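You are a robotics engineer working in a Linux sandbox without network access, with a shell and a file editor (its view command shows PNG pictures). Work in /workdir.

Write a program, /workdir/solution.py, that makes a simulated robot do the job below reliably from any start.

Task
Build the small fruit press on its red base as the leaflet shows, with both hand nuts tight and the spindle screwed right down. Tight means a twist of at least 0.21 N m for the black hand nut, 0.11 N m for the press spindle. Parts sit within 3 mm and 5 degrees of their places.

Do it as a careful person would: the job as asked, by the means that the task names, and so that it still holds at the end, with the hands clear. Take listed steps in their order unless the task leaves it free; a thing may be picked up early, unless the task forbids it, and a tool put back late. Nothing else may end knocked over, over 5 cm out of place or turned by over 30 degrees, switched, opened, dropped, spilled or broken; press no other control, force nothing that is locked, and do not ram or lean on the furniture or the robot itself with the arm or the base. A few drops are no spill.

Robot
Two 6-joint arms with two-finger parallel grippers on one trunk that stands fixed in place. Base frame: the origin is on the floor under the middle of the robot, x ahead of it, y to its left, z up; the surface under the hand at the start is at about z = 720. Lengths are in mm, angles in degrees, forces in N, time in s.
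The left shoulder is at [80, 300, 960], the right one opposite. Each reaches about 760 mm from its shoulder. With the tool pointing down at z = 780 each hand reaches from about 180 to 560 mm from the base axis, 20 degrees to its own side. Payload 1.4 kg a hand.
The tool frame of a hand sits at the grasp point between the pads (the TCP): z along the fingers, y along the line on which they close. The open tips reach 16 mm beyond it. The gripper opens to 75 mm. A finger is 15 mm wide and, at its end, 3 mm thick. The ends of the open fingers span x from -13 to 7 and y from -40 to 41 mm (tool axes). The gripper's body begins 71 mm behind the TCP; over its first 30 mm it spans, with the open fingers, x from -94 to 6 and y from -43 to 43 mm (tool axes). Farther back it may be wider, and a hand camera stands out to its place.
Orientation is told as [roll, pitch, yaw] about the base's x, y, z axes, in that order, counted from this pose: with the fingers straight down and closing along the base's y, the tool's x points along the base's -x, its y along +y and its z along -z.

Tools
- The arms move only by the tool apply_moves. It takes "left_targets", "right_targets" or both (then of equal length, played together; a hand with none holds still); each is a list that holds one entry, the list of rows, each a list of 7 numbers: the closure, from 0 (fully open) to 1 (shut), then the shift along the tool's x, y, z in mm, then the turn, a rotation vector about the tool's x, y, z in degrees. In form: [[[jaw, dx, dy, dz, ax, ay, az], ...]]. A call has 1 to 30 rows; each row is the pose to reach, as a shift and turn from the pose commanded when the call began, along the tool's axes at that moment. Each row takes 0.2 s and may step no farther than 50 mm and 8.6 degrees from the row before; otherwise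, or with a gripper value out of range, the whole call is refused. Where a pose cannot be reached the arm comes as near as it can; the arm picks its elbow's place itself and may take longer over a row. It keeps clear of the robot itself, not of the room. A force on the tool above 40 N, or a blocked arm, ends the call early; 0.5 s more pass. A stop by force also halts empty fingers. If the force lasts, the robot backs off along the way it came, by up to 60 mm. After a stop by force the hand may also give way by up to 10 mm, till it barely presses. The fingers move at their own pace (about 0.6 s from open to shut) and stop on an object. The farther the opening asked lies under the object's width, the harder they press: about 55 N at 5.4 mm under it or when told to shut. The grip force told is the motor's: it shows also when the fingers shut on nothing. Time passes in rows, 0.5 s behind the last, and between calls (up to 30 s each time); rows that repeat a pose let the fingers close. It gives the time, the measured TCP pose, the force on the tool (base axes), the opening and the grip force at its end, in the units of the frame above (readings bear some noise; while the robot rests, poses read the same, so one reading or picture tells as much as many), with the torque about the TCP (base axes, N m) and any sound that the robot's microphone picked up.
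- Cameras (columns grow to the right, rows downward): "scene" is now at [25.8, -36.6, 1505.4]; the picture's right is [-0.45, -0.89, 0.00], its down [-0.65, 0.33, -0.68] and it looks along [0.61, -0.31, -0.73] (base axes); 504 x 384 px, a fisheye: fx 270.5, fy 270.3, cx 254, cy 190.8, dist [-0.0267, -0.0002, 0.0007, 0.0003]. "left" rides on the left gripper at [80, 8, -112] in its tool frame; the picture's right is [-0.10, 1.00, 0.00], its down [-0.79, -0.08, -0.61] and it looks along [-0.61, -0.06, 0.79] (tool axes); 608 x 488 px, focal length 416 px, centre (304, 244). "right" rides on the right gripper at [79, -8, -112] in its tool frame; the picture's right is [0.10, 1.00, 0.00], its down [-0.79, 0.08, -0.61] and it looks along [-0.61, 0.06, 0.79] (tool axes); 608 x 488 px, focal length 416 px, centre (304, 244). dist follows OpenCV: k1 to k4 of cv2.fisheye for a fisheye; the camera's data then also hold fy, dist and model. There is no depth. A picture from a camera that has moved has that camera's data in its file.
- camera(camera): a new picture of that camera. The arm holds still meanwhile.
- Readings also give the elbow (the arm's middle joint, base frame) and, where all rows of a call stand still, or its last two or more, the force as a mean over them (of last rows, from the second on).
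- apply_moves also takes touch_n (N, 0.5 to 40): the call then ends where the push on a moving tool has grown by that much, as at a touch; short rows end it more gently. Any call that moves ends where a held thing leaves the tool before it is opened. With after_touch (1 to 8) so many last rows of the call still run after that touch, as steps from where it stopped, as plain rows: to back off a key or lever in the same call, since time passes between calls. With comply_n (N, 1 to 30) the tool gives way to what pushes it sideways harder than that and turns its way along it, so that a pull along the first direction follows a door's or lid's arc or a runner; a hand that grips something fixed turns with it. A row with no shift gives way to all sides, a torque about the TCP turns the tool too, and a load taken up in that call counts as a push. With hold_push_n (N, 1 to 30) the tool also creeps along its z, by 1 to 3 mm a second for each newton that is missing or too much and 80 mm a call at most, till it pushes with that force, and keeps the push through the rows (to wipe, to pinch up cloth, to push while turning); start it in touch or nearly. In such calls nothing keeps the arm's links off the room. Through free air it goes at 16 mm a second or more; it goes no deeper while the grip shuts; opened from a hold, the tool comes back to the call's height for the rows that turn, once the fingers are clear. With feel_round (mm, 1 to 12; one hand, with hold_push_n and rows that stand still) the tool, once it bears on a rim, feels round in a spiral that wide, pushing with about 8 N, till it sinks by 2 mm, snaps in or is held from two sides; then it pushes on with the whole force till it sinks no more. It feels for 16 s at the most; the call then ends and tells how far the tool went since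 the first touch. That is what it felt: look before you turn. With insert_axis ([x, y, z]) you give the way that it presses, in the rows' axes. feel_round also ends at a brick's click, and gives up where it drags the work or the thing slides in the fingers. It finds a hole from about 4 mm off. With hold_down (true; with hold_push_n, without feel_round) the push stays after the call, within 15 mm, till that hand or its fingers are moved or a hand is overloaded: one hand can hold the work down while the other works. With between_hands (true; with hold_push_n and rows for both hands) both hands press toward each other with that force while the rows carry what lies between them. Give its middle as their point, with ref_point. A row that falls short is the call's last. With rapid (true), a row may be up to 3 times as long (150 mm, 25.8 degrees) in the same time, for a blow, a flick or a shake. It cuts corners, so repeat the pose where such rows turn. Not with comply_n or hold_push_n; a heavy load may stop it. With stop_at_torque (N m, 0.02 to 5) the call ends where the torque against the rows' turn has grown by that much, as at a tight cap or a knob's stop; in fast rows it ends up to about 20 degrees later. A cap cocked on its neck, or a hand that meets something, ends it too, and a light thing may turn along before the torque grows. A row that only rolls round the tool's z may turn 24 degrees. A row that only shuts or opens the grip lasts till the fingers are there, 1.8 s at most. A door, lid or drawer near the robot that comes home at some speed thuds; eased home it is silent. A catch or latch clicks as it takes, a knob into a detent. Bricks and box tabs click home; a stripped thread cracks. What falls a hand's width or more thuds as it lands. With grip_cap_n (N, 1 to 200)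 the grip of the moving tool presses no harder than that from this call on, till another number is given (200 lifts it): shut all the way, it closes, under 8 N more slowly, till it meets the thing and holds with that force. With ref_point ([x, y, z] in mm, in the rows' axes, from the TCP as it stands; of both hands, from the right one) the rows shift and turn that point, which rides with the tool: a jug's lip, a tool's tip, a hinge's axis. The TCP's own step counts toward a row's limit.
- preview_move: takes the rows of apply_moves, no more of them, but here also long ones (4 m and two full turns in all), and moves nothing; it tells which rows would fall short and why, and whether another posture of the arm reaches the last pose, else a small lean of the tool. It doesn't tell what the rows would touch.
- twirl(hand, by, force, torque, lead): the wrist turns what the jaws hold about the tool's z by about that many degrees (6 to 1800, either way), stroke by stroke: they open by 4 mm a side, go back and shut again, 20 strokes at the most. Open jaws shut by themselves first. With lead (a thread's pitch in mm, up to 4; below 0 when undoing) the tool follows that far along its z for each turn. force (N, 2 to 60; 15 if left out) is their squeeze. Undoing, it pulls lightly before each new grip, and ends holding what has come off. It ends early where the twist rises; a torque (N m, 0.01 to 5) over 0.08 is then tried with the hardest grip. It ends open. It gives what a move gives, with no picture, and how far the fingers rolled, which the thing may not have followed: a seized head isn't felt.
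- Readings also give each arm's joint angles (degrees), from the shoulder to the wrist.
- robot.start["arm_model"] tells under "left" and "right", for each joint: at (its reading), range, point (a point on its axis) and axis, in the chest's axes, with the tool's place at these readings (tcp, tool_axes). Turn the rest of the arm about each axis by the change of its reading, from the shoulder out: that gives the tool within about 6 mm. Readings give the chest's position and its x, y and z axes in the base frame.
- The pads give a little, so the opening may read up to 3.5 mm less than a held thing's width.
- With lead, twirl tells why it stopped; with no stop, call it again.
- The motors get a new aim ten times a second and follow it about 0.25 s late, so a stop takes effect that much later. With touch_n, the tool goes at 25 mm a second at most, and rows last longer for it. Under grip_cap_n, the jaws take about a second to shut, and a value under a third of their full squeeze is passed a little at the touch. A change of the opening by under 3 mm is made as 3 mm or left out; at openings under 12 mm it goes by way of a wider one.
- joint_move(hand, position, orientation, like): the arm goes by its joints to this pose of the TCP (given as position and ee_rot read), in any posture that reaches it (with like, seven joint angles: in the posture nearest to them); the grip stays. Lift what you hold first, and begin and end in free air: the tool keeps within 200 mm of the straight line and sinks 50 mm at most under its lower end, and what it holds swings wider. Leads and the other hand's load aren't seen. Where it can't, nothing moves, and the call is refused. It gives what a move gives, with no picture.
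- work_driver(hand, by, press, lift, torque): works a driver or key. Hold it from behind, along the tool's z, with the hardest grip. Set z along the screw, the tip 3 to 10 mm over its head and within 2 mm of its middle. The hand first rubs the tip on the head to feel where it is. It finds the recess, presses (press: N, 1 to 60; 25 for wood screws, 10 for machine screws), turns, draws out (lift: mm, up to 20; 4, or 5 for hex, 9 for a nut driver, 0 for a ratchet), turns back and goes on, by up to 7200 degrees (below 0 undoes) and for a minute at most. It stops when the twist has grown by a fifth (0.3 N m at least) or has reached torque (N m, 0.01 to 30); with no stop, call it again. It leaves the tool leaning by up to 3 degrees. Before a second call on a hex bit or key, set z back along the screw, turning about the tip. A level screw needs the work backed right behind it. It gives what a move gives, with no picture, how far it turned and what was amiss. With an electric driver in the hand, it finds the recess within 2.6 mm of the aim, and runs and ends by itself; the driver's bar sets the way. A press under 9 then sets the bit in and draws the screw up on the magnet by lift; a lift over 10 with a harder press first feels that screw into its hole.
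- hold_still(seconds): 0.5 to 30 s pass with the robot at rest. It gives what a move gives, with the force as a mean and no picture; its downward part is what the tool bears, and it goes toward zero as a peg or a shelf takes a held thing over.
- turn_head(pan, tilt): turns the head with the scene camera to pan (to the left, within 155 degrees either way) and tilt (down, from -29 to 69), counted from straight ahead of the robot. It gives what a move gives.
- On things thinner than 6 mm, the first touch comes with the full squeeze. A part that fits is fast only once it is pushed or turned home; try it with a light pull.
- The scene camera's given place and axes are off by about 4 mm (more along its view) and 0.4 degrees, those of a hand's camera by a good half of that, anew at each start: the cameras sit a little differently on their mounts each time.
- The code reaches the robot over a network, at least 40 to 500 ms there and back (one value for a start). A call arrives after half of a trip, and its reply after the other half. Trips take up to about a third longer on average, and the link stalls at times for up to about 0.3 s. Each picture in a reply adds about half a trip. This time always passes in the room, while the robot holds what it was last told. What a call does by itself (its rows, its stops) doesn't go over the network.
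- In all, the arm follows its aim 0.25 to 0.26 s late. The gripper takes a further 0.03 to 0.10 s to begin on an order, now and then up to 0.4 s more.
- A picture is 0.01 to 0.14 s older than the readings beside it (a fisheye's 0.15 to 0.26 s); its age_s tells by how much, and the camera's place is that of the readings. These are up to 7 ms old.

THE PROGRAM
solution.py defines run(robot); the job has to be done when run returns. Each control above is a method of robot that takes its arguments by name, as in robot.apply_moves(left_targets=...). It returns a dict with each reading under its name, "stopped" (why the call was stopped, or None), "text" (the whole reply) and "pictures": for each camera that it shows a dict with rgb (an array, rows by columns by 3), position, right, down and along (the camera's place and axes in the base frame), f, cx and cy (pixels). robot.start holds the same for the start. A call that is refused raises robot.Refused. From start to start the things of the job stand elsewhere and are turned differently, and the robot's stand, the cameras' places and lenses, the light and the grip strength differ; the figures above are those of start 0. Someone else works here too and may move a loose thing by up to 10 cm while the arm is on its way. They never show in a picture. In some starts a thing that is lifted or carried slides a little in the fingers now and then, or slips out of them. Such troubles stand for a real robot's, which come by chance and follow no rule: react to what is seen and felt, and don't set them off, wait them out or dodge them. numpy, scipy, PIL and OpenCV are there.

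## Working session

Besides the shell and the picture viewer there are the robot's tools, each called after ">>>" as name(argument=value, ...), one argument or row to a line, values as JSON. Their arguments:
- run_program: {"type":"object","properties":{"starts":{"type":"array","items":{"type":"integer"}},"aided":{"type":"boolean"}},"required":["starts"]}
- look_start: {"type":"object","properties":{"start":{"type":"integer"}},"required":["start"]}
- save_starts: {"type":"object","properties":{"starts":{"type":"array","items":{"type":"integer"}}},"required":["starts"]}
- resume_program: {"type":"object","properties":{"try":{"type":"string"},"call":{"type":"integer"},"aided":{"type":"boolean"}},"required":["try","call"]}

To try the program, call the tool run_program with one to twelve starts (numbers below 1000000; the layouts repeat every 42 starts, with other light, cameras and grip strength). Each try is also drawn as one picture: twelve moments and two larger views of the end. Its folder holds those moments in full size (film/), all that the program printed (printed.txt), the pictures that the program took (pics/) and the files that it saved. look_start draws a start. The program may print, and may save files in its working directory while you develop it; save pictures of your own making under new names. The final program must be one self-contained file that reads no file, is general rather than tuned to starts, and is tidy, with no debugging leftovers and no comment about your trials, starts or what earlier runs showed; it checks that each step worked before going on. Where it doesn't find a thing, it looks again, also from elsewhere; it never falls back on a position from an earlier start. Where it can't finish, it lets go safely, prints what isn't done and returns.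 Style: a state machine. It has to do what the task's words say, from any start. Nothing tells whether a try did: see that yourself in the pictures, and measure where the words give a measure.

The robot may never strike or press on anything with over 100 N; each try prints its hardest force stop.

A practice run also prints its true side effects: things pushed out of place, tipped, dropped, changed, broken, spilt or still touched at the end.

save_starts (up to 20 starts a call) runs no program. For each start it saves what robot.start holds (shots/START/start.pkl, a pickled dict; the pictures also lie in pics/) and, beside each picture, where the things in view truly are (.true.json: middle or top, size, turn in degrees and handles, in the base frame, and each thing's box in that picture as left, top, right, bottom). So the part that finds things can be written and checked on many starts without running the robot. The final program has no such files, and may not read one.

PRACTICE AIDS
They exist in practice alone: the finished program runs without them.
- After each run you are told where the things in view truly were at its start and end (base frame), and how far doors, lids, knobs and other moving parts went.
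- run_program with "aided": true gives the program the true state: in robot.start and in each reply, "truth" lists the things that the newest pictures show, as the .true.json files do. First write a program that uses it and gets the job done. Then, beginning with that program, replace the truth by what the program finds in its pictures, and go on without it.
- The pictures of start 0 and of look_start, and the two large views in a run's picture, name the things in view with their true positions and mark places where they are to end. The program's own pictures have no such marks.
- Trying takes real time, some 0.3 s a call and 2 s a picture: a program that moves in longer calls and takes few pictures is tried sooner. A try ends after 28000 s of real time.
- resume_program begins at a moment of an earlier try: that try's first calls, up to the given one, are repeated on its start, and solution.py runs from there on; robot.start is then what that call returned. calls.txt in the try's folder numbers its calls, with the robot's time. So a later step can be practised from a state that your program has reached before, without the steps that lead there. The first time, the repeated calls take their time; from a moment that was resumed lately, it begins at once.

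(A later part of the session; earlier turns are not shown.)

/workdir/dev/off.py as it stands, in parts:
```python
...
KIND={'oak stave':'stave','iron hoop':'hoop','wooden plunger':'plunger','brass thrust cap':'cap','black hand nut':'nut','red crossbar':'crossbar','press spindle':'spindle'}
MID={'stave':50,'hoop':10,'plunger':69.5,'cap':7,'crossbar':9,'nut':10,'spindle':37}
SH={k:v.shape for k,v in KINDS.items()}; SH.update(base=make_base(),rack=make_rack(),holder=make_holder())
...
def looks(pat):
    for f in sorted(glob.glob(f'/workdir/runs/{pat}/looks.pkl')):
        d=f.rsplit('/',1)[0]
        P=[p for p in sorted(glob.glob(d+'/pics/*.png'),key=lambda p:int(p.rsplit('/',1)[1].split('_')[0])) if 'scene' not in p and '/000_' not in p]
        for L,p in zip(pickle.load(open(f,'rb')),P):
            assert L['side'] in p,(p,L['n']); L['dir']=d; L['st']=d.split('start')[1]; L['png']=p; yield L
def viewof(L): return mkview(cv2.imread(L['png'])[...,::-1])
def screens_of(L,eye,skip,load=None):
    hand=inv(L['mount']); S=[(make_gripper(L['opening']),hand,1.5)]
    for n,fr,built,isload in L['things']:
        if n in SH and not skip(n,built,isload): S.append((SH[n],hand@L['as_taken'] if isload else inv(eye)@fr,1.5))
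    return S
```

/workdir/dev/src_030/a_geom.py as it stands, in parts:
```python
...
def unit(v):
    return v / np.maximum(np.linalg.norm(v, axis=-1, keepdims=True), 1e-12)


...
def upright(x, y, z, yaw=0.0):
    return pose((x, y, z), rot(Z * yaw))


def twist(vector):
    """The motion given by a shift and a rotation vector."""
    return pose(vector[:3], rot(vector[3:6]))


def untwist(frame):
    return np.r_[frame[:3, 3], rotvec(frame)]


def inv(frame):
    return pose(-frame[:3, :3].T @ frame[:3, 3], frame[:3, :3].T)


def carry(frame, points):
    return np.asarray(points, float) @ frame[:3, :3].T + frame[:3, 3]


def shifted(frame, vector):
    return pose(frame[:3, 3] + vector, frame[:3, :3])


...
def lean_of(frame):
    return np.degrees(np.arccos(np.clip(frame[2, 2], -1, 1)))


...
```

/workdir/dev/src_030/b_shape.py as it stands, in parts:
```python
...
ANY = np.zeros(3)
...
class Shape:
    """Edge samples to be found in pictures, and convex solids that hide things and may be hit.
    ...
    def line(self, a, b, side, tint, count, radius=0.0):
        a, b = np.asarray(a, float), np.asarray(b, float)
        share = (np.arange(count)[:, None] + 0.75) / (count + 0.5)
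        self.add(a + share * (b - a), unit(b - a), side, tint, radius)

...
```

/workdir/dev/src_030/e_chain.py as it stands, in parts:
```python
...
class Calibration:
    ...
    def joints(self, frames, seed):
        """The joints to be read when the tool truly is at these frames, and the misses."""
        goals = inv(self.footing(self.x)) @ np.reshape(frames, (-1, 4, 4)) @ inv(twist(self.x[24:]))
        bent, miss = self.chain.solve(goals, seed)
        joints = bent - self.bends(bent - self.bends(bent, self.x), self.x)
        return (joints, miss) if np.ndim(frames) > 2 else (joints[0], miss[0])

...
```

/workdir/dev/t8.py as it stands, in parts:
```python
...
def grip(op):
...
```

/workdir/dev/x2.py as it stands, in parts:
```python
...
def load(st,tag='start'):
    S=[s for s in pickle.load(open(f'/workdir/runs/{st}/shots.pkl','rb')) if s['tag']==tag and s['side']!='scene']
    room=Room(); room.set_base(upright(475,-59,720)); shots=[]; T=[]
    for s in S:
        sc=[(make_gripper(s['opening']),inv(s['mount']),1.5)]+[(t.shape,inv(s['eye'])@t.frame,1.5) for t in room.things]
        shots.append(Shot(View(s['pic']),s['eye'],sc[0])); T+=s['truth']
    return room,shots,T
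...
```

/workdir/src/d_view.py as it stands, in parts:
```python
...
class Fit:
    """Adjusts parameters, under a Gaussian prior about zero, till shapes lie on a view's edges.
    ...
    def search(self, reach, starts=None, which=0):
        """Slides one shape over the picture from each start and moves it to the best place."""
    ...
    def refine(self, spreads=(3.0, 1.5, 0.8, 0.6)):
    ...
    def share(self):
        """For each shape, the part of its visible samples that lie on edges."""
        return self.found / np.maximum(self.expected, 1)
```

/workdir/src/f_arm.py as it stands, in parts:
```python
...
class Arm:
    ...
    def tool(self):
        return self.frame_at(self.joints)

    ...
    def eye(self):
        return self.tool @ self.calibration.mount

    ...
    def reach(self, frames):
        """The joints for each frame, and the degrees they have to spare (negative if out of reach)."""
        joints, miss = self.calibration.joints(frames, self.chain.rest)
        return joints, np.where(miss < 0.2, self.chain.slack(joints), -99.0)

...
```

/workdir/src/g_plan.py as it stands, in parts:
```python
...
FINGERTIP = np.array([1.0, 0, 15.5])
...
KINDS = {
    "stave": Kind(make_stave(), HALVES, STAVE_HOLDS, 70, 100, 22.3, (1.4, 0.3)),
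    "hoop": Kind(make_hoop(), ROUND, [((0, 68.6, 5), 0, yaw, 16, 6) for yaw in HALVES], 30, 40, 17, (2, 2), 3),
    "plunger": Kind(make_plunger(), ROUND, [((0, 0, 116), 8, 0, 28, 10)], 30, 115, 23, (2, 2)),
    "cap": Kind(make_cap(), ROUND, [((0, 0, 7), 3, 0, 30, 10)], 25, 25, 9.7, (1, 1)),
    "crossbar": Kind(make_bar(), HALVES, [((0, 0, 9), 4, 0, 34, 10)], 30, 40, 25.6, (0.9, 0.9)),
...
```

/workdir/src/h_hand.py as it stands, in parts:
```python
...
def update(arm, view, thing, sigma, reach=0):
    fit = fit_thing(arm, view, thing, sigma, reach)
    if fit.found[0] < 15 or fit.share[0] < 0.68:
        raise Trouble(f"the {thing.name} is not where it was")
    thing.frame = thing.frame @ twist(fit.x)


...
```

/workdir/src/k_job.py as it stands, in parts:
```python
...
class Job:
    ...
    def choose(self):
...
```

View /workdir/dev/m.png

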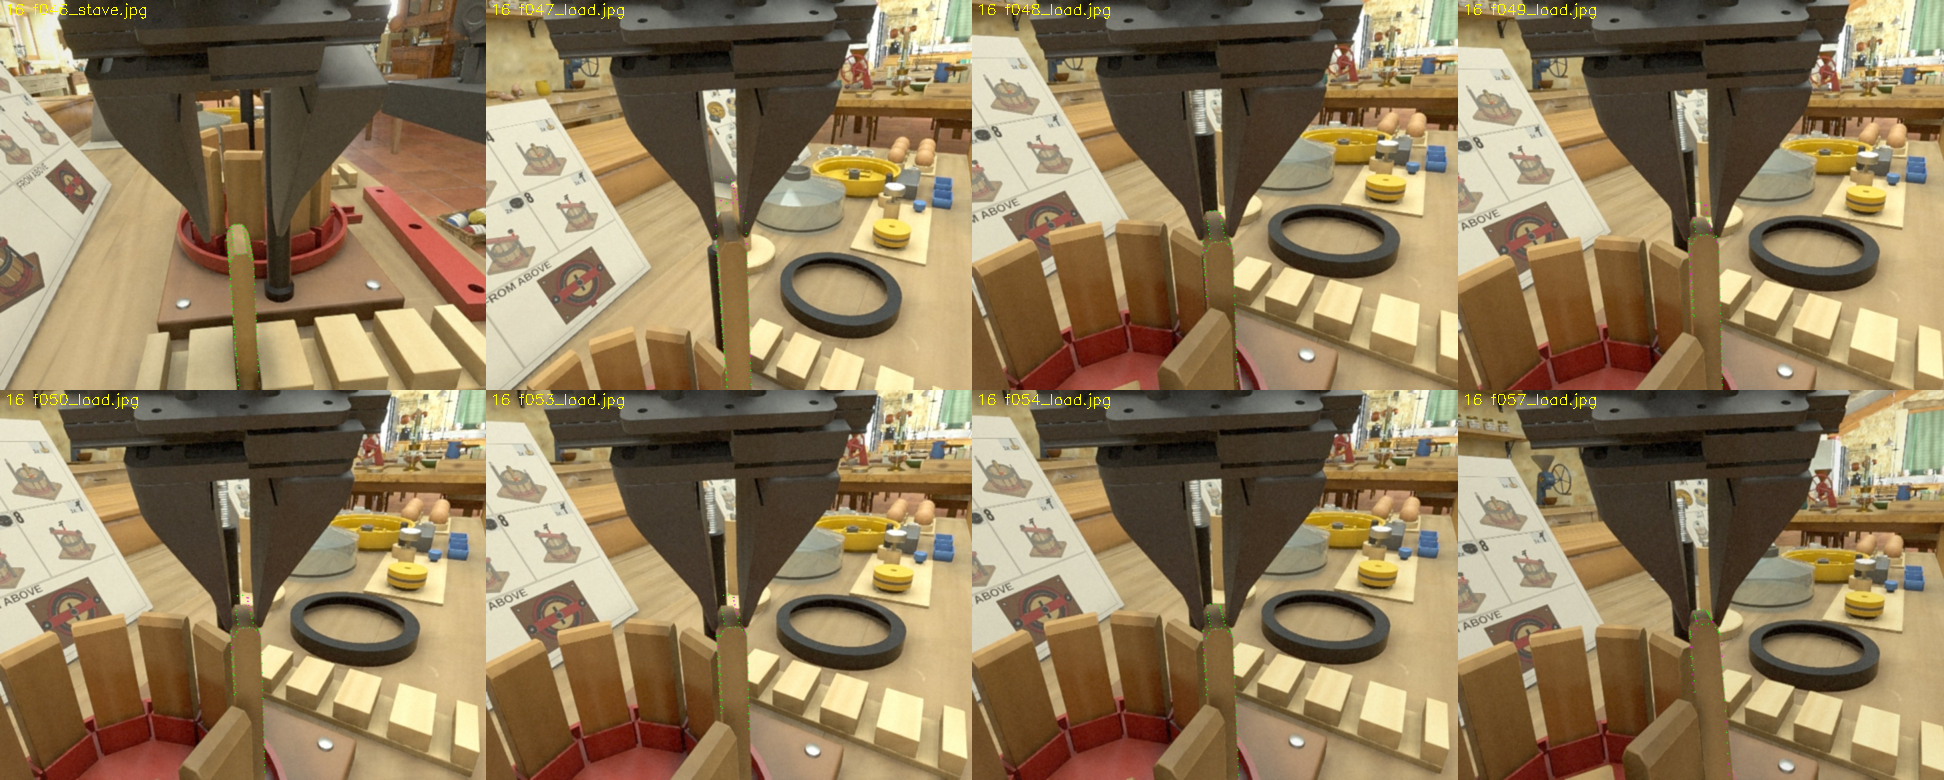

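View /workdir/runs/031_start18/film.png

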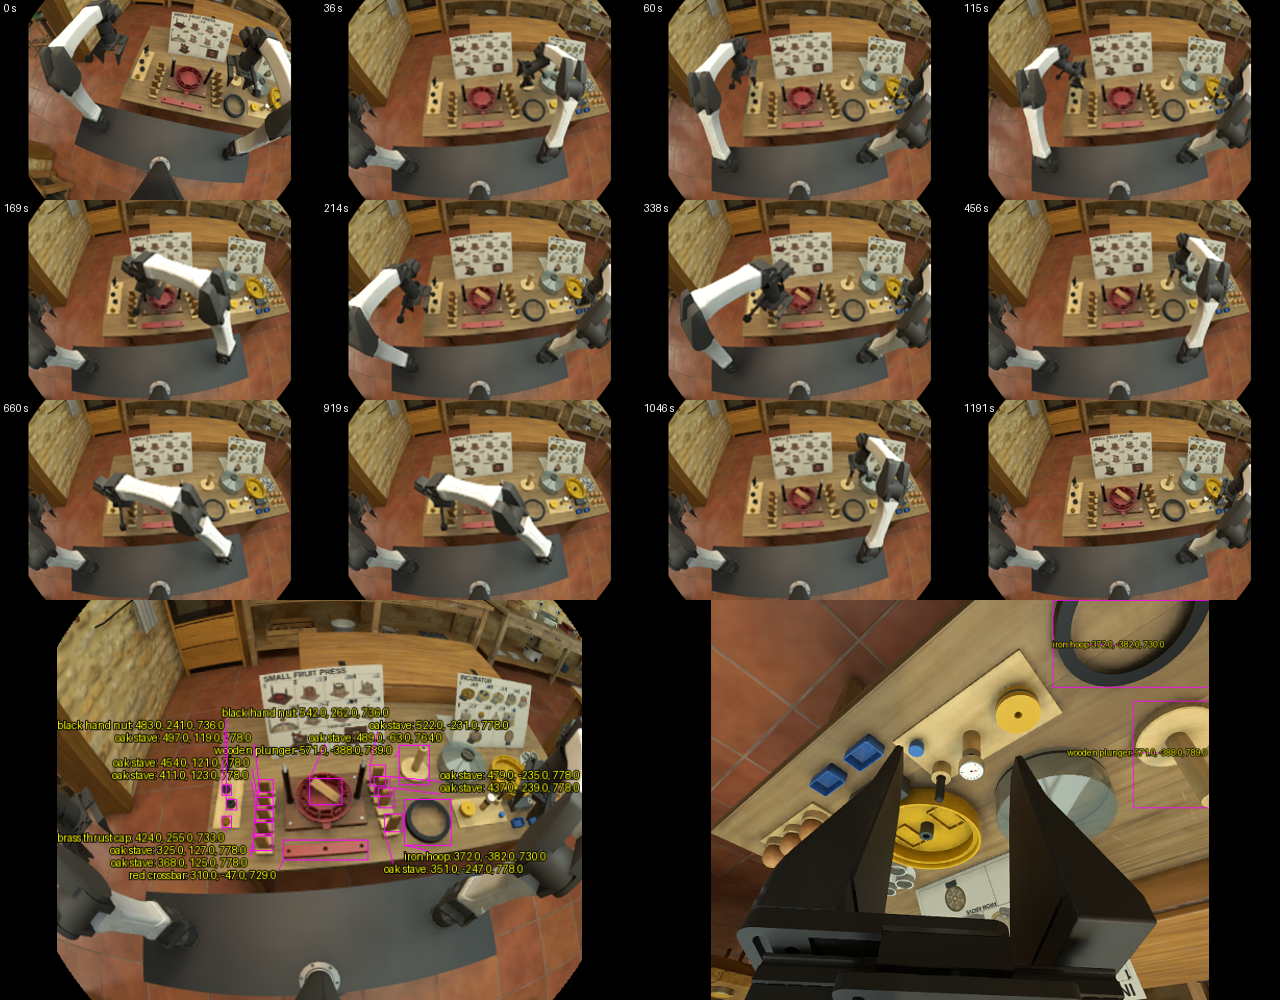

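```bash
cd /workdir; cat dev/off.py dev/core.py dev/w3.py; ls runs | tr '\n' ' ' | cut -c1-1500; du -sh runs; df -h /workdir | tail -1
```

```text
from core import *
import json
def SHOW(*a): pass
KIND={'oak stave':'stave','iron hoop':'hoop','wooden plunger':'plunger','brass thrust cap':'cap','black hand nut':'nut','red crossbar':'crossbar','press spindle':'spindle'}
MID={'stave':50,'hoop':10,'plunger':69.5,'cap':7,'crossbar':9,'nut':10,'spindle':37}
SH={k:v.shape for k,v in KINDS.items()}; SH.update(base=make_base(),rack=make_rack(),holder=make_holder())
def pic(d,n,side):
    f=f'{d}/pics/{n:03d}_{side}'; j=json.load(open(f+'.json')); rgb=cv2.imread(f+'.png')[...,::-1]
    return rgb,j
def looks(pat):
    for f in sorted(glob.glob(f'/workdir/runs/{pat}/looks.pkl')):
        d=f.rsplit('/',1)[0]
        P=[p for p in sorted(glob.glob(d+'/pics/*.png'),key=lambda p:int(p.rsplit('/',1)[1].split('_')[0])) if 'scene' not in p and '/000_' not in p]
        for L,p in zip(pickle.load(open(f,'rb')),P):
            assert L['side'] in p,(p,L['n']); L['dir']=d; L['st']=d.split('start')[1]; L['png']=p; yield L
def viewof(L): return mkview(cv2.imread(L['png'])[...,::-1])
def screens_of(L,eye,skip,load=None):
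    hand=inv(L['mount']); S=[(make_gripper(L['opening']),hand,1.5)]
    for n,fr,built,isload in L['things']:
        if n in SH and not skip(n,built,isload): S.append((SH[n],hand@L['as_taken'] if isload else inv(eye)@fr,1.5))
    return S
import sys,glob,pickle; sys.path.insert(0,'/workdir/dev')
for _f in sorted(glob.glob('/workdir/src/*.py')): exec(compile(open(_f).read(),_f,'exec'))
exec(open('/workdir/dev/parts_p.py').read())
np.set_printoptions(precision=2,suppress=True,linewidth=200)
def LOG(*a): pass
def mkview(rgb):
    return View(dict(rgb=rgb,f=415.7,cx=304,cy=244,position=(0,0,0),right=X,down=Y,along=Z))
def draw(view,traces,sc=2,g=0.7):
    im=cv2.resize((255*(view.rgb[...,::-1]/255).clip(0,1)**g).astype('u1'),None,fx=sc,fy=sc,interpolation=cv2.INTER_CUBIC)
    for t in traces:
        t.scan(3); pl,w=t.match(np.zeros(len(t.points)),0.7)
        for p,ww in zip(t.pixels,w): cv2.circle(im,tuple(np.round(((p+0.5)*sc-0.5)*8).astype(int)),8,(0,255,0) if ww>0.3 else (255,0,255),-1,cv2.LINE_AA,3)
    return im[::-1,::-1].copy() if view.bend is None else im
def crop(view,traces,sc=3,size=150,g=0.7):
    im=draw(view,traces,sc,g); p=np.vstack([t.pixels for t in traces]); c=(p.min(0)+p.max(0))/2 if len(p) else np.array([300,240])
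    if view.bend is None: c=np.array([view.width,view.height])-c
    return cv2.getRectSubPix(im,(int(size*sc),int(size*sc)),tuple(map(float,c*sc)))
def sheet(ims,cols,name='/workdir/dev/m.png'):
    ims=list(ims)
    while len(ims)%cols: ims.append(ims[0]*0)
    cv2.imwrite(name,np.vstack([np.hstack(ims[i:i+cols]) for i in range(0,len(ims),cols)]))
from off import *
out=[]; first=None; prev=None
for L in looks('030*'):
    if not L['load']: first=None; continue
    if first is None: first=L['as_taken']; k=0
    k+=1
    if k>3: continue
    v=viewof(L); eye=L['tool']@L['mount']; W=L['things'][0][1]
    f=Fit(v,[SH['base']],lambda x:[inv(eye@twist(x))@W],[1.5,1.5,1.5,.25,.25,.25],screens_of(L,eye,lambda n,b,l:n=='base')).refine()
    if f.found[0]<40: continue
    tool=eye@twist(f.x)@inv(L['mount']); hand=inv(L['mount']); S=screens_of(L,eye,lambda n,b,l:l)
    t=Fit(v,[SH[L['load']]],lambda x:[hand@twist(x)@first],[1.5,.4,1.5,.3,1.5,.25],S).refine((5,3,2,1.2,.8,.6))
    w=Fit(v,[SH[L['load']]],lambda x:[hand@twist(x)@first],[5,.4,5,.5,5,.5],S,t.x).refine((2,1.2,.8,.6))
    c=lambda H: carry(tool@H,MID[L['load']]*Z)
    T=[q for q in L['truth'] if KIND.get(q['name'])==L['load']]
    if not T: continue
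    q=min(T,key=lambda q:np.linalg.norm(q['centre']-c(first)))
    out.append(dict(st=L['st'],n=L['n'],k=k,side=L['side'],load=L['load'],op=L['opening'],tool=tool,first=first,true=np.array(q['centre']),tilt=q['tilt'],a=c(first),t=c(twist(t.x)@first),w=c(twist(w.x)@first),tx=t.x,wx=w.x,share=(t.share[0],w.share[0])))
pickle.dump(out,open('/workdir/dev/w3.pkl','wb'))
002_start1 004_start0 005_start0 006_start0 007_start0 007_start1 008_start0 009_start0 010_start0 011_start0 012_start0 013_start0 014_start0 015_start0 016_start0 017_start0 018_start0 019_start0 020_start0 021_start0 022_start0 023_start0 024_start0 025_start0 026_start0 027_start0 028_start0 029_start2 029_start3 030_start10 030_start11 030_start12 030_start13 030_start14 030_start15 030_start4 030_start5 030_start6 030_start7 030_start8 030_start9 031_start16 031_start17 031_start18 
2.0G	runs
/dev/vda        252G  3.5G   78G   5% /
```

```bash
cd /workdir; cat > dev/y1.py <<'E'
from off import *
rows=[]
for pat in ('030*','031*'):
  first=None;last=None
  for L in looks(pat):
    if not L['load'] or L['dir']!=last: first=None
    last=L['dir']
    if not L['load']: continue
    if first is None: first=L['as_taken']; k=0; rows.append([])
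    k+=1
    W=L['things'][0][1] if L['things'][0][0]=='base' else [t for t in L['things'] if t[0]=='base'][0][1]
    off=np.r_[(475,-58)-W[:2,3],0]
    c=carry(L['tool']@first,MID[L['load']]*Z)+off
    T=[q for q in L['truth'] if KIND.get(q['name'])==L['load']]
    if not T: continue
    q=min(T,key=lambda q:np.linalg.norm(q['centre']-c))
    d=(q['centre']-c)@(L['tool']@first)[:3,:3]
    L.update(first=first,k=k,d=d,tilt=q['tilt'],true=np.array(q['centre'])-off); L.pop('truth'); rows[-1].append(L)
pickle.dump(rows,open('/workdir/dev/y1.pkl','wb'))
print(len(rows),'carries')
for r in rows:
    if any(abs(L['d'][2])>3.5 or L['tilt']>2.5 for L in r[:3]):
        L=r[0]; g=inv(L['first']); print(L['st'],L['load'],L['side'][0],'tilt %.0f'%(180-lean_of(g)),'tipz %.0f'%carry(g,FINGERTIP)[2],' | '.join(f"n{L['n']} op{L['opening']} {np.round(L['d']).astype(int)} {L['tilt']}" for L in r[:4]))
E
cd dev; python3 y1.py
```

```text
184 carries
10 crossbar l tilt 40 tipz 6 n355 op33.9 [ 1  1 -2] 3 | n361 op33.9 [ 1  1 -2] 2
11 stave r tilt 20 tipz 79 n394 op11.0 [ 1 -1 -4] 0 | n399 op11.0 [ 1 -2 -4] 2 | n403 op11.0 [ 0 -1 -4] 2 | n408 op11.0 [ 1 -1 -4] 2
11 crossbar r tilt 35 tipz 6 n581 op33.8 [-1  0 -4] 2 | n587 op33.8 [-3 -1 -4] 1
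13 stave l tilt 25 tipz 63 n166 op30.0 [-2 -2 -6] 1 | n170 op30.0 [-1  0 -6] 3 | n174 op30.0 [-1  1 -6] 4
13 hoop r tilt 15 tipz 11 n334 op14.2 [ 1  1 -9] 4 | n337 op14.2 [  1  -3 -10] 4 | n339 op14.2 [  0   0 -10] 3 | n341 op14.2 [ 1  0 -9] 3
14 hoop r tilt 15 tipz 11 n343 op0.0 [ -22    7 -122] 0
14 plunger r tilt 25 tipz 108 n391 op26.8 [ 0 -1 -3] 1 | n395 op26.8 [ 1  0 -1] 0 | n417 op26.8 [-3  2 -1] 7 | n443 op26.8 [-4  2  2] 3
15 stave l tilt 25 tipz 77 n282 op10.9 [ 0  2 -4] 2 | n287 op10.9 [-1  3 -2] 2 | n291 op10.9 [ 0  3 -4] 0
15 hoop r tilt 10 tipz 12 n315 op14.3 [ 3  0 -8] 4 | n321 op14.3 [ 3  0 -8] 2
5 stave l tilt 25 tipz 64 n166 op29.9 [ 0 -1 -5] 2 | n171 op29.9 [ 1  1 -5] 2 | n176 op29.9 [ 0  1 -6] 3
6 stave l tilt 10 tipz 62 n120 op30.1 [-4 -4 -3] 6 | n126 op30.1 [4 0 2] 2
6 stave r tilt 10 tipz 77 n241 op11.2 [ 0 -1 -3] 0 | n245 op11.2 [ 1 -1 -4] 0 | n251 op11.2 [-1 -2 -4] 0
6 hoop r tilt 10 tipz 10 n317 op15.7 [ 1 -1 -3] 2 | n323 op15.7 [ 3 -1 -4] 0
7 nut l tilt 45 tipz 8 n414 op29.1 [-1 -1 -5] 1 | n426 op29.1 [-1  1 -4] 0
7 nut r tilt 35 tipz 8 n576 op28.6 [ 0 -1 -3] 3 | n588 op28.6 [ 3  1 -4] 0 | n600 op28.6 [ 2  1 -4] 0 | n612 op28.6 [ 3  1 -4] 1
8 hoop r tilt 10 tipz 10 n295 op14.6 [ 4  1 -9] 4 | n299 op14.3 [ 3  0 -9] 3 | n304 op14.3 [ 4 -1 -7] 1
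9 stave l tilt 25 tipz 65 n319 op11.2 [-1  3 -6] 1 | n323 op11.2 [ 1  3 -6] 1
9 nut r tilt 35 tipz 10 n627 op30.4 [ 1  0 -3] 1 | n631 op30.4 [ 0  0 -4] 0
16 stave l tilt 30 tipz 78 n358 op10.5 [  0   3 -17] 1 | n361 op10.5 [  0   3 -17] 0 | n376 op10.5 [  0  -7 -17] 10 | n383 op10.5 [  1  -2 -18] 8
17 stave l tilt 10 tipz 63 n149 op30.0 [-4 -2 -9] 1 | n155 op30.0 [ 0  1 -7] 2
```

```bash
cd /workdir; cat > dev/y2.py <<'E'
from off import *
rows=pickle.load(open('/workdir/dev/y1.pkl','rb')); out=[]
for r in rows:
  for L in r[:7]:
    if L['opening']<5: continue
    v=viewof(L); eye=L['tool']@L['mount']; W=[t for t in L['things'] if t[0]=='base'][0][1]
    L['as_taken']=L['first']
    marks=[(SH['base'],W)]+[(SH['crossbar'],t[1]) for t in L['things'] if t[0]=='crossbar' and t[2]]
    f=Fit(v,[m[0] for m in marks],lambda x:[inv(eye@twist(x))@m[1] for m in marks],[1.5,1.5,1.5,.25,.25,.25],screens_of(L,eye,lambda n,b,l:n=='base' or n=='crossbar' and b)).refine()
    L['tool2']=eye@twist(f.x)@inv(L['mount']) if f.found.sum()>=25 else L['tool']; L['nb']=f.found.sum(); out.append(L)
pickle.dump(out,open('/workdir/dev/y2.pkl','wb')); print(len(out))
E
cat > dev/y3.py <<'E'
from off import *
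import time
from multiprocessing import Pool
def stave2():
    s=Shape()
    for a, b in itertools.product((1, -1), repeat=2):
        s.line((a * 5.9, b * 15.45, 0), (a * 5.9, b * 15.45, 94.6), ANY, ANY, 20)
        s.line((a * 5.9, b * 15.45, 94.6), (a * 3.1, b * 15.45, 100), ANY, ANY, 4)
    for a in (1, -1):
        for x, z in ((5.9, 94.6), (3.1, 100), (5.9, 0)):
            s.line((a * x, -15.45, z), (a * x, 15.45, z), ANY, ANY, 7)
        s.line((-3.1, a * 15.45, 100), (3.1, a * 15.45, 100), ANY, ANY, 4)
        s.line((-5.9, a * 15.45, 0), (5.9, a * 15.45, 0), ANY, ANY, 4)
    s.solids=SH['stave'].solids; return s
S2=stave2()
def old(view,shape,hand,held0,screens,sag):
    about=lambda held,sigma: Fit(view,[shape],lambda x:[hand@twist(x)@held],sigma,screens)
    fit = about(held0, [1.5, 0.4, 1.5, sag, 1.5, 0.25]).refine((5, 3, 2, 1.2, 0.8, 0.6))
    wide = about(held0, [8, 0.4, 15, sag, 6, 0.25])
    wide.search(2, [(*(-down * held0[:3, 2]), roll, tip, 0) for down in range(-8, 25, 2) for tip in range(-9, 10, 3) for roll in range(-2 * int(sag), 2 * int(sag) + 1, 2)])
    slid = about(twist(wide.x) @ held0, [2.5, 0.4, 2.5, sag, 3, 0.25]).refine((3, 2, 1.2, 0.8, 0.6))
    if slid.found[0] > fit.found[0] + 4 and slid.share[0] > fit.share[0] + 0.08: return inv(hand) @ slid.scene(slid.x)[0],slid.share[0]
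    return twist(fit.x)@held0,fit.share[0]
def scan(view,shape,hand,held0,screens,sag):
    res=[]
    for down in range(-6,23,2):
      for tip in (-8,0,8):
        held=twist(np.r_[-down*held0[:3,2],0,tip,0])@held0
        f=Fit(view,[shape],lambda x:[hand@twist(x)@held],[1.5,.4,1.5,sag,2.5,.25],screens).refine((3,1.5,.8,.6))
        res.append((inv(hand)@f.scene(f.x)[0],f.found[0],f.expected[0]))
    return res
def one(L):
    v=viewof(L); eye=L['tool']@L['mount']; hand=inv(L['mount']); S=screens_of(L,eye,lambda n,b,l:l); sag=KINDS[L['load']].sag
    return old(v,SH[L['load']],hand,L['first'],S,sag), scan(v,S2 if L['load']=='stave' else SH[L['load']],hand,L['first'],S,sag)
if __name__=='__main__':
    Ls=[L for L in pickle.load(open('/workdir/dev/y2.pkl','rb')) if L['load']=='stave']; t=time.time()
    with Pool(2) as p: R=p.map(one,Ls)
    pickle.dump((Ls,R),open('/workdir/dev/y3.pkl','wb')); print(len(Ls),time.time()-t)
E
cd dev; export OMP_NUM_THREADS=1; python3 y2.py; timeout 560 python3 y3.py
```

```text
438
315 318.46514654159546
```

```bash
cd /workdir/dev; cat > y4.py <<'E'
from off import *
Ls,R=pickle.load(open('y3.pkl','rb'))
def err(L,H):
    F=L['tool2']@H; return np.r_[(L['true']-carry(F,50*Z))@F[:3,:3], lean_of(F)-L['tilt']]
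def pick(L,res,w_miss,cost_d,cost_t,jump):
    best=None
    for H,f,e in res:
        d=untwist(inv(L['first'])@H); top=(carry(inv(L['first'])@H,80*Z)-80*Z)
        s=f-w_miss*(e-f)-jump*min(abs(top[2])/3,1)**2-cost_d*abs(top[2])-cost_t*np.linalg.norm(d[3:])-0.5*np.linalg.norm(top[:2])
        if best is None or s>best[0]: best=(s,H,f,e)
    return best
def stats(name,E):
    for g,m in (('W',[L['opening']>20 for L in Ls]),('T',[L['opening']<20 for L in Ls])):
        e=np.abs(E[m]); print(name,g,len(e),'z>3',(e[:,2]>3.5).sum(),'z>6',(e[:,2]>6).sum(),'xy>3',(e[:,:2].max(1)>3).sum(),'tilt>3',(e[:,3]>3).sum(),'rms',np.sqrt((e**2).mean(0)),'med',np.median(E[m],0))
if __name__=='__main__':
  stats('first',np.array([err(L,L['first']) for L in Ls]))
  stats('old',np.array([err(L,r[0][0]) for L,r in zip(Ls,R)]))
  for p in ((0,0,0,0),(0.5,0.1,0.3,2),(1,0.1,0.3,2),(1,0.1,0.6,4),(1,0.1,1,4),(0.5,0.1,1,3),(2,0.2,1.5,6)):
    stats(str(p),np.array([err(L,pick(L,r[1],*p)[1]) for L,r in zip(Ls,R)]))
E
python3 y4.py
```

```text
first W 214 z>3 9 z>6 2 xy>3 43 tilt>3 0 rms [2.31 0.64 1.75 0.53] med [-1.87 -0.12  0.57  0.16]
first T 101 z>3 11 z>6 8 xy>3 13 tilt>3 5 rms [0.45 2.1  4.83 1.69] med [ 0.13  0.35 -0.11  0.27]
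old W 214 z>3 1 z>6 0 xy>3 4 tilt>3 1 rms [1.47 0.59 1.22 0.68] med [-1.19 -0.1   0.77 -0.  ]
old T 101 z>3 6 z>6 6 xy>3 10 tilt>3 5 rms [0.42 2.02 3.76 1.71] med [ 0.09  1.02 -0.07  0.11]
(0, 0, 0, 0) W 214 z>3 5 z>6 4 xy>3 8 tilt>3 1 rms [1.53 0.59 2.01 0.68] med [-1.2  -0.1   0.8   0.13]
(0, 0, 0, 0) T 101 z>3 19 z>6 10 xy>3 9 tilt>3 19 rms [0.44 1.97 4.21 2.92] med [0.09 0.58 0.34 0.27]
(0.5, 0.1, 0.3, 2) W 214 z>3 0 z>6 0 xy>3 7 tilt>3 0 rms [1.52 0.59 1.24 0.62] med [-1.21 -0.11  0.8   0.1 ]
(0.5, 0.1, 0.3, 2) T 101 z>3 11 z>6 4 xy>3 7 tilt>3 12 rms [0.44 1.91 2.59 2.36] med [0.1  0.61 0.14 0.23]
(1, 0.1, 0.3, 2) W 214 z>3 0 z>6 0 xy>3 7 tilt>3 0 rms [1.52 0.59 1.24 0.65] med [-1.2  -0.11  0.8   0.1 ]
(1, 0.1, 0.3, 2) T 101 z>3 9 z>6 3 xy>3 8 tilt>3 10 rms [0.44 1.95 2.35 2.18] med [0.1  0.61 0.06 0.19]
(1, 0.1, 0.6, 4) W 214 z>3 0 z>6 0 xy>3 8 tilt>3 0 rms [1.53 0.59 1.24 0.63] med [-1.21 -0.11  0.8   0.09]
(1, 0.1, 0.6, 4) T 101 z>3 6 z>6 1 xy>3 8 tilt>3 9 rms [0.44 1.96 1.96 2.04] med [0.1  0.69 0.14 0.19]
(1, 0.1, 1, 4) W 214 z>3 0 z>6 0 xy>3 7 tilt>3 0 rms [1.52 0.59 1.23 0.62] med [-1.19 -0.11  0.8   0.09]
(1, 0.1, 1, 4) T 101 z>3 6 z>6 1 xy>3 8 tilt>3 8 rms [0.44 1.95 1.96 1.95] med [0.1  0.58 0.2  0.18]
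(0.5, 0.1, 1, 3) W 214 z>3 0 z>6 0 xy>3 7 tilt>3 0 rms [1.52 0.59 1.23 0.62] med [-1.19 -0.11  0.8   0.09]
(0.5, 0.1, 1, 3) T 101 z>3 6 z>6 2 xy>3 9 tilt>3 8 rms [0.44 1.96 2.08 2.02] med [0.1  0.61 0.14 0.18]
(2, 0.2, 1.5, 6) W 214 z>3 0 z>6 0 xy>3 7 tilt>3 0 rms [1.52 0.59 1.23 0.65] med [-1.18 -0.11  0.8   0.09]
(2, 0.2, 1.5, 6) T 101 z>3 4 z>6 0 xy>3 9 tilt>3 7 rms [0.44 1.97 1.45 1.81] med [0.09 0.58 0.14 0.17]
```

```bash
cd /workdir/dev; cat > ck.py <<'E'
from off import *
import __main__
def load(path):
    G=globals()
    class R: Refused=KeyError
    class U(pickle.Unpickler):
        def persistent_load(s,k): return R() if k=='robot' else G[k[2:]] if k[0]=='c' else KINDS[k[2:]].shape
    with open(path,'rb') as f: pickle.load(f); return U(f).load()
E
cat > y5.py <<'E'
from ck import *
job=load('/workdir/runs/031_start17/s3.pkl')
def SAVE(*a): pass
job.choose(); p=job.plan; a=p.arm; print(a.chain.low,a.chain.high,p.grip.tilt,p.sweep)
for ang in (0,-70,-120,-140):
    T=p.seat@upright(0,0,8,ang)@p.grip.frame; j,s=a.reach(T); print(ang,j,s)
a.joints=j; a.bias=np.eye(4)
frames = np.array([shifted(a.tool, share * 45 * unit(lift * Z - a.tool[:3, 2])) for share in (1, 0.7) for lift in (0, 1, 10)])
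print(a.reach(frames)); print(a.calibration.joints(frames,a.joints))
E
python3 y5.py; cat >> y4.py <<'E'
  for p in ((2,0.2,1.5,6),(2,0.2,1,8),(3,0.2,2,9)):
    stats('tip0'+str(p),np.array([err(L,pick(L,r[1][1::3],*p)[1]) for L,r in zip(Ls,R)]))
  E=np.array([err(L,pick(L,r[1][1::3],2,.2,1.5,6)[1]) for L,r in zip(Ls,R)])
  for st in ('16','17'):
    for side in ('left','right'):
      m=[L['st']==st and L['opening']>20 and L['side']==side for L in Ls]; print(st,side,sum(m),np.median(E[m],0),E[m].std(0))
E
python3 y4.py | tail -10
```

```text
[-147.  -87.    3.  -87.    3. -117.] [172. 117. 174.  87. 177. 117.] 25 140.0
0 [ 35.46  44.75  49.35  75.08 112.68  74.15] 8.924378647518608
-70 [31.63 31.2  73.15 46.85 88.73  1.85] 37.15093255913223
-120 [ 28.35  37.47  62.22  60.82  68.71 -48.63] 23.182950301652724
-140 [ 27.68  44.1   50.52  74.15  64.44 -70.46] 9.849652271826173
(array([[ 25.39,  47.38,  34.86,  83.23,  64.17, -72.95],
       [ 26.51,  49.37,  30.2 ,  83.22,  64.3 , -71.73],
       [ 27.46,  51.13,  26.4 ,  83.22,  64.41, -70.69],
       [ 26.08,  45.7 ,  41.03,  82.79,  64.25, -72.2 ],
       [ 26.86,  46.62,  38.85,  83.24,  64.34, -71.35],
       [ 27.53,  47.32,  37.41,  83.24,  64.42, -70.63]]), array([-99.  , -99.  , -99.  ,   1.21, -99.  , -99.  ]))
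(array([[ 25.39,  47.38,  34.86,  83.23,  64.17, -72.95],
       [ 26.51,  49.37,  30.2 ,  83.22,  64.3 , -71.73],
       [ 27.46,  51.13,  26.4 ,  83.22,  64.41, -70.69],
       [ 26.08,  45.7 ,  41.03,  82.79,  64.25, -72.2 ],
       [ 26.86,  46.62,  38.85,  83.24,  64.34, -71.35],
       [ 27.53,  47.32,  37.41,  83.24,  64.42, -70.63]]), array([23.77, 35.6 , 44.34,  0.  ,  2.46,  4.87]))
tip0(2, 0.2, 1.5, 6) W 214 z>3 1 z>6 1 xy>3 7 tilt>3 0 rms [1.53 0.59 1.34 0.6 ] med [-1.19 -0.11  0.8   0.09]
tip0(2, 0.2, 1.5, 6) T 101 z>3 4 z>6 1 xy>3 9 tilt>3 4 rms [0.43 1.93 1.59 1.61] med [0.09 0.56 0.18 0.15]
tip0(2, 0.2, 1, 8) W 214 z>3 1 z>6 1 xy>3 7 tilt>3 0 rms [1.53 0.59 1.34 0.6 ] med [-1.21 -0.11  0.8   0.09]
tip0(2, 0.2, 1, 8) T 101 z>3 2 z>6 0 xy>3 9 tilt>3 4 rms [0.43 1.93 1.43 1.61] med [0.08 0.58 0.14 0.15]
tip0(3, 0.2, 2, 9) W 214 z>3 1 z>6 1 xy>3 7 tilt>3 0 rms [1.53 0.59 1.34 0.6 ] med [-1.2  -0.11  0.8   0.09]
tip0(3, 0.2, 2, 9) T 101 z>3 3 z>6 1 xy>3 9 tilt>3 4 rms [0.43 1.92 1.55 1.61] med [0.08 0.58 0.18 0.15]
16 left 2 [-2.52 -0.72  1.94 -0.38] [0.11 0.05 0.5  0.04]
16 right 9 [-1.81  0.3   1.53  0.1 ] [0.76 0.39 0.42 0.52]
17 left 5 [-1.    0.21  0.26 -0.23] [1.7  1.52 0.97 0.13]
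17 right 11 [-1.48 -0.18  1.4   0.18] [0.39 0.57 0.66 0.39]
```

```bash
cd /workdir; for s in 16 17; do grep -E "MOVE| rock |peck|STATE let_go" runs/031_start$s/log.txt | awk '/MOVE/{m=$3" "$4" "$6" "$7} /rock|peck/{l=$0} /let_go/{print m, l}' | sed -E 's/ +/ /g; s/\[ /[/g'; done; grep -E "creep|start|righted| rock |MOVE|hover" runs/031_start17/log.txt | sed -E 's/ +/ /g; s/\[ /[/g' | sed -n 1,32p
```

```text
stave right 31 25 308 rock 0 [1.37 -0.79 -1.8 -0.32 -0. -0.34] [-0.4 -0.1 2.9]
stave right 31 30 390 rock 0 [1.55 -0.35 -2.23 -0.25 -0.28 -0.09] [-6.7 -3.8 4.2]
stave left 12 40 488 rock 0 [-1.99 -1.84 1.12 0.02 -0.06 -0.09] [-0.6 -0.1 4.8]
stave right 31 5 583 rock 0 [-0.29 -0.93 -1.64 -0.9 -0.52 -0.02] [-5.2 -1.8 2.9]
stave left 31 25 673 rock 0 [2.16 1.2 -2.6 -0.63 -0.21 -0.11] [2.5 -2.2 5.3]
stave right 31 30 759 rock 0 [-0.01 0.26 -2.3 -0.31 -0.26 -0.4 ] [0.4 -0.2 3.8]
stave right 31 30 843 rock 0 [0.38 1.39 7.26 -0.19 -0.18 1. ] [-4. -3.6 3. ]
stave right 12 10 916 rock 0 [0.21 -0.85 -2.55 -0.18 0.19 -0.01] [1.9 -0.7 6.8]
stave right 12 20 984 rock 0 [0.9 -0.81 -1.12 -0.45 -0.22 -0.21] [-2.5 -1.4 2.8]
stave left 12 30 1597 rock 5 [4.32 21.21 5.79 0.53 0.13 0.18] [0.6 1. 2.9]
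stave right 31 30 396 rock 0 [0.81 1.66 -0.53 -0.45 -0.32 -0.18] [-0.7 -0.3 4.1]
stave right 31 35 471 rock 0 [0.37 -0.6 -1.28 -0.22 -0.12 -0.03] [0. -0.6 3.7]
stave left 31 10 564 rock 0 [-1.01 1.2 -3.45 -0.48 -0.46 -0.03] [-1.3 0.7 3.2]
stave right 31 5 648 rock 0 [1.23 0.71 1.06 -0.49 -0.24 -0.01] [2.6 1.6 5.6]
stave right 31 10 711 rock 0 [-0.22 -0.03 -1.68 -0.55 -0.15 -0.13] [0.2 0.1 4.2]
stave right 31 30 789 rock 0 [-0.85 1.76 -1.75 -0.07 -0.2 -0.06] [0. -0.9 3.1]
stave right 31 30 866 rock 0 [1.25 0.92 2.18 -0.48 -0.61 0.21] [-1.3 -1.6 2.5]
stave left 31 40 994 rock 1 [3.88 -3.37 -1.54 0.55 -0.53 -0.01] [3.4 -2.7 4.3]
stave right 12 25 1074 rock 0 [1.24 -4.15 0.91 -0.49 -0.14 0.01] [0.7 0. 5.5]
stave left 12 25 1161 rock 0 [-1.78 -1.74 -1.73 -0.2 -0.22 0.19] [0. 0.2 4.3]
hoop right 16 15 1261 peck [0. 0.] [-2.32 2.25 7.66 0.58 0.84 -0.05] [-2.5 -2.5 -2.8]
plunger right 28 25 1329 peck [0. 0.] [-2.73 -0.49 14.76 -0.07 0.53 0.15] [4.1 2.4 0.2]
cap left 30 25 1406 peck [0. 0.] [-1.73 -0.69 0.65 -0.09 0.47 0.1 ] [2.4 -2.2 1.3]
crossbar left 34 35 1490 peck [0. 0.] [-2.42 -1.16 4.75 -1.26 1.37 0.17] [-7.3 2.7 -5.7]
nut left 32 25 1490 peck [0. 0.] [-2.42 -1.16 4.75 -1.26 1.37 0.17] [-7.3 2.7 -5.7]
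nut left 32 50 1490 peck [0. 0.] [-2.42 -1.16 4.75 -1.26 1.37 0.17] [-7.3 2.7 -5.7]
spindle left 28 35 1490 peck [0. 0.] [-2.42 -1.16 4.75 -1.26 1.37 0.17] [-7.3 2.7 -5.7]
327 MOVE stave right 12.4 31 30 [400.63 -232.99 728. ] [529.31 -22.99 746. ] 0.0
363 hover [-0.95 2.53 56.04 0.12 0.21 0.17]
370 hover [-0.37 0.08 34.55 -0.21 0.43 -0.08]
375 start [1.13 -5.42 30.43 -4.85 0.03 0.02]
381 creep [0.33 3.3 17.81] [3.9 -0.8 1. ]
384 creep [0.17 3.4 15.21] [2.9 -3.8 1. ]
386 creep [0.09 3.16 12.95] [1.4 -4.2 0.7]
390 righted [0.45 5.41 5.57 0.06 0.09 0.09]
392 creep [0.68 1.74 -0.03] [0.2 -0.1 1.4]
394 creep [0.74 1.7 -0.33] [0.3 -0.6 3.6]
396 creep [0.81 1.66 -0.53] [-0.7 -0.3 4.1]
396 rock 0 [0.81 1.66 -0.53 -0.45 -0.32 -0.18] [-0.7 -0.3 4.1]
407 MOVE stave right 8.64 31 35 [405.3 136.92 728. ] [529.47 -98.22 746. ] 0.0
441 hover [2.05 -2.25 57.02 -0.11 0.3 -0.32]
449 hover [0.57 1.45 34.14 0.24 -0.46 0.29]
452 start [-0.8 -6.83 28.85 -5.29 0.18 0.43]
458 creep [-0.75 0.84 12.92] [-1.4 -2.6 1. ]
461 creep [-0.71 0.38 12.84] [-2. -3.1 4.3]
463 creep [-0.98 0.02 12.14] [-5.2 -4.5 2.6]
467 righted [-2.11 1.83 -0.23 0.1 0.58 0.03]
469 creep [-0.82 -0.07 -1.23] [-1.4 -0.4 3.4]
471 creep [0.37 -0.6 -1.28] [0. -0.6 3.7]
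471 rock 0 [0.37 -0.6 -1.28 -0.22 -0.12 -0.03] [0. -0.6 3.7]
480 MOVE stave left 6.9 31 10 [534.27 134.13 728. ] [457.7 0.11 746. ] 0.0
523 hover [-0.65 -3.58 81.58 -0.26 -0.58 -0.26]
537 hover [-6.85 -4.35 33.97 -0.71 1.84 -0. ]
543 start [-3.53 -7.74 29.88 -5.33 0.67 -0.2 ]
549 creep [-0.84 3.19 12.41] [0.3 -1.6 1. ]
551 creep [-0.94 3.83 10.71] [-5.9 -0.4 1.8]
553 creep [-0.58 3.92 10.8 ] [-0.3 -3.7 4.7]
557 righted [-2.16 4.59 -0.01 -0.41 0.13 -0.02]
559 creep [-0.89 1.42 -2.8 ] [4.5 -4. 4.7]
```

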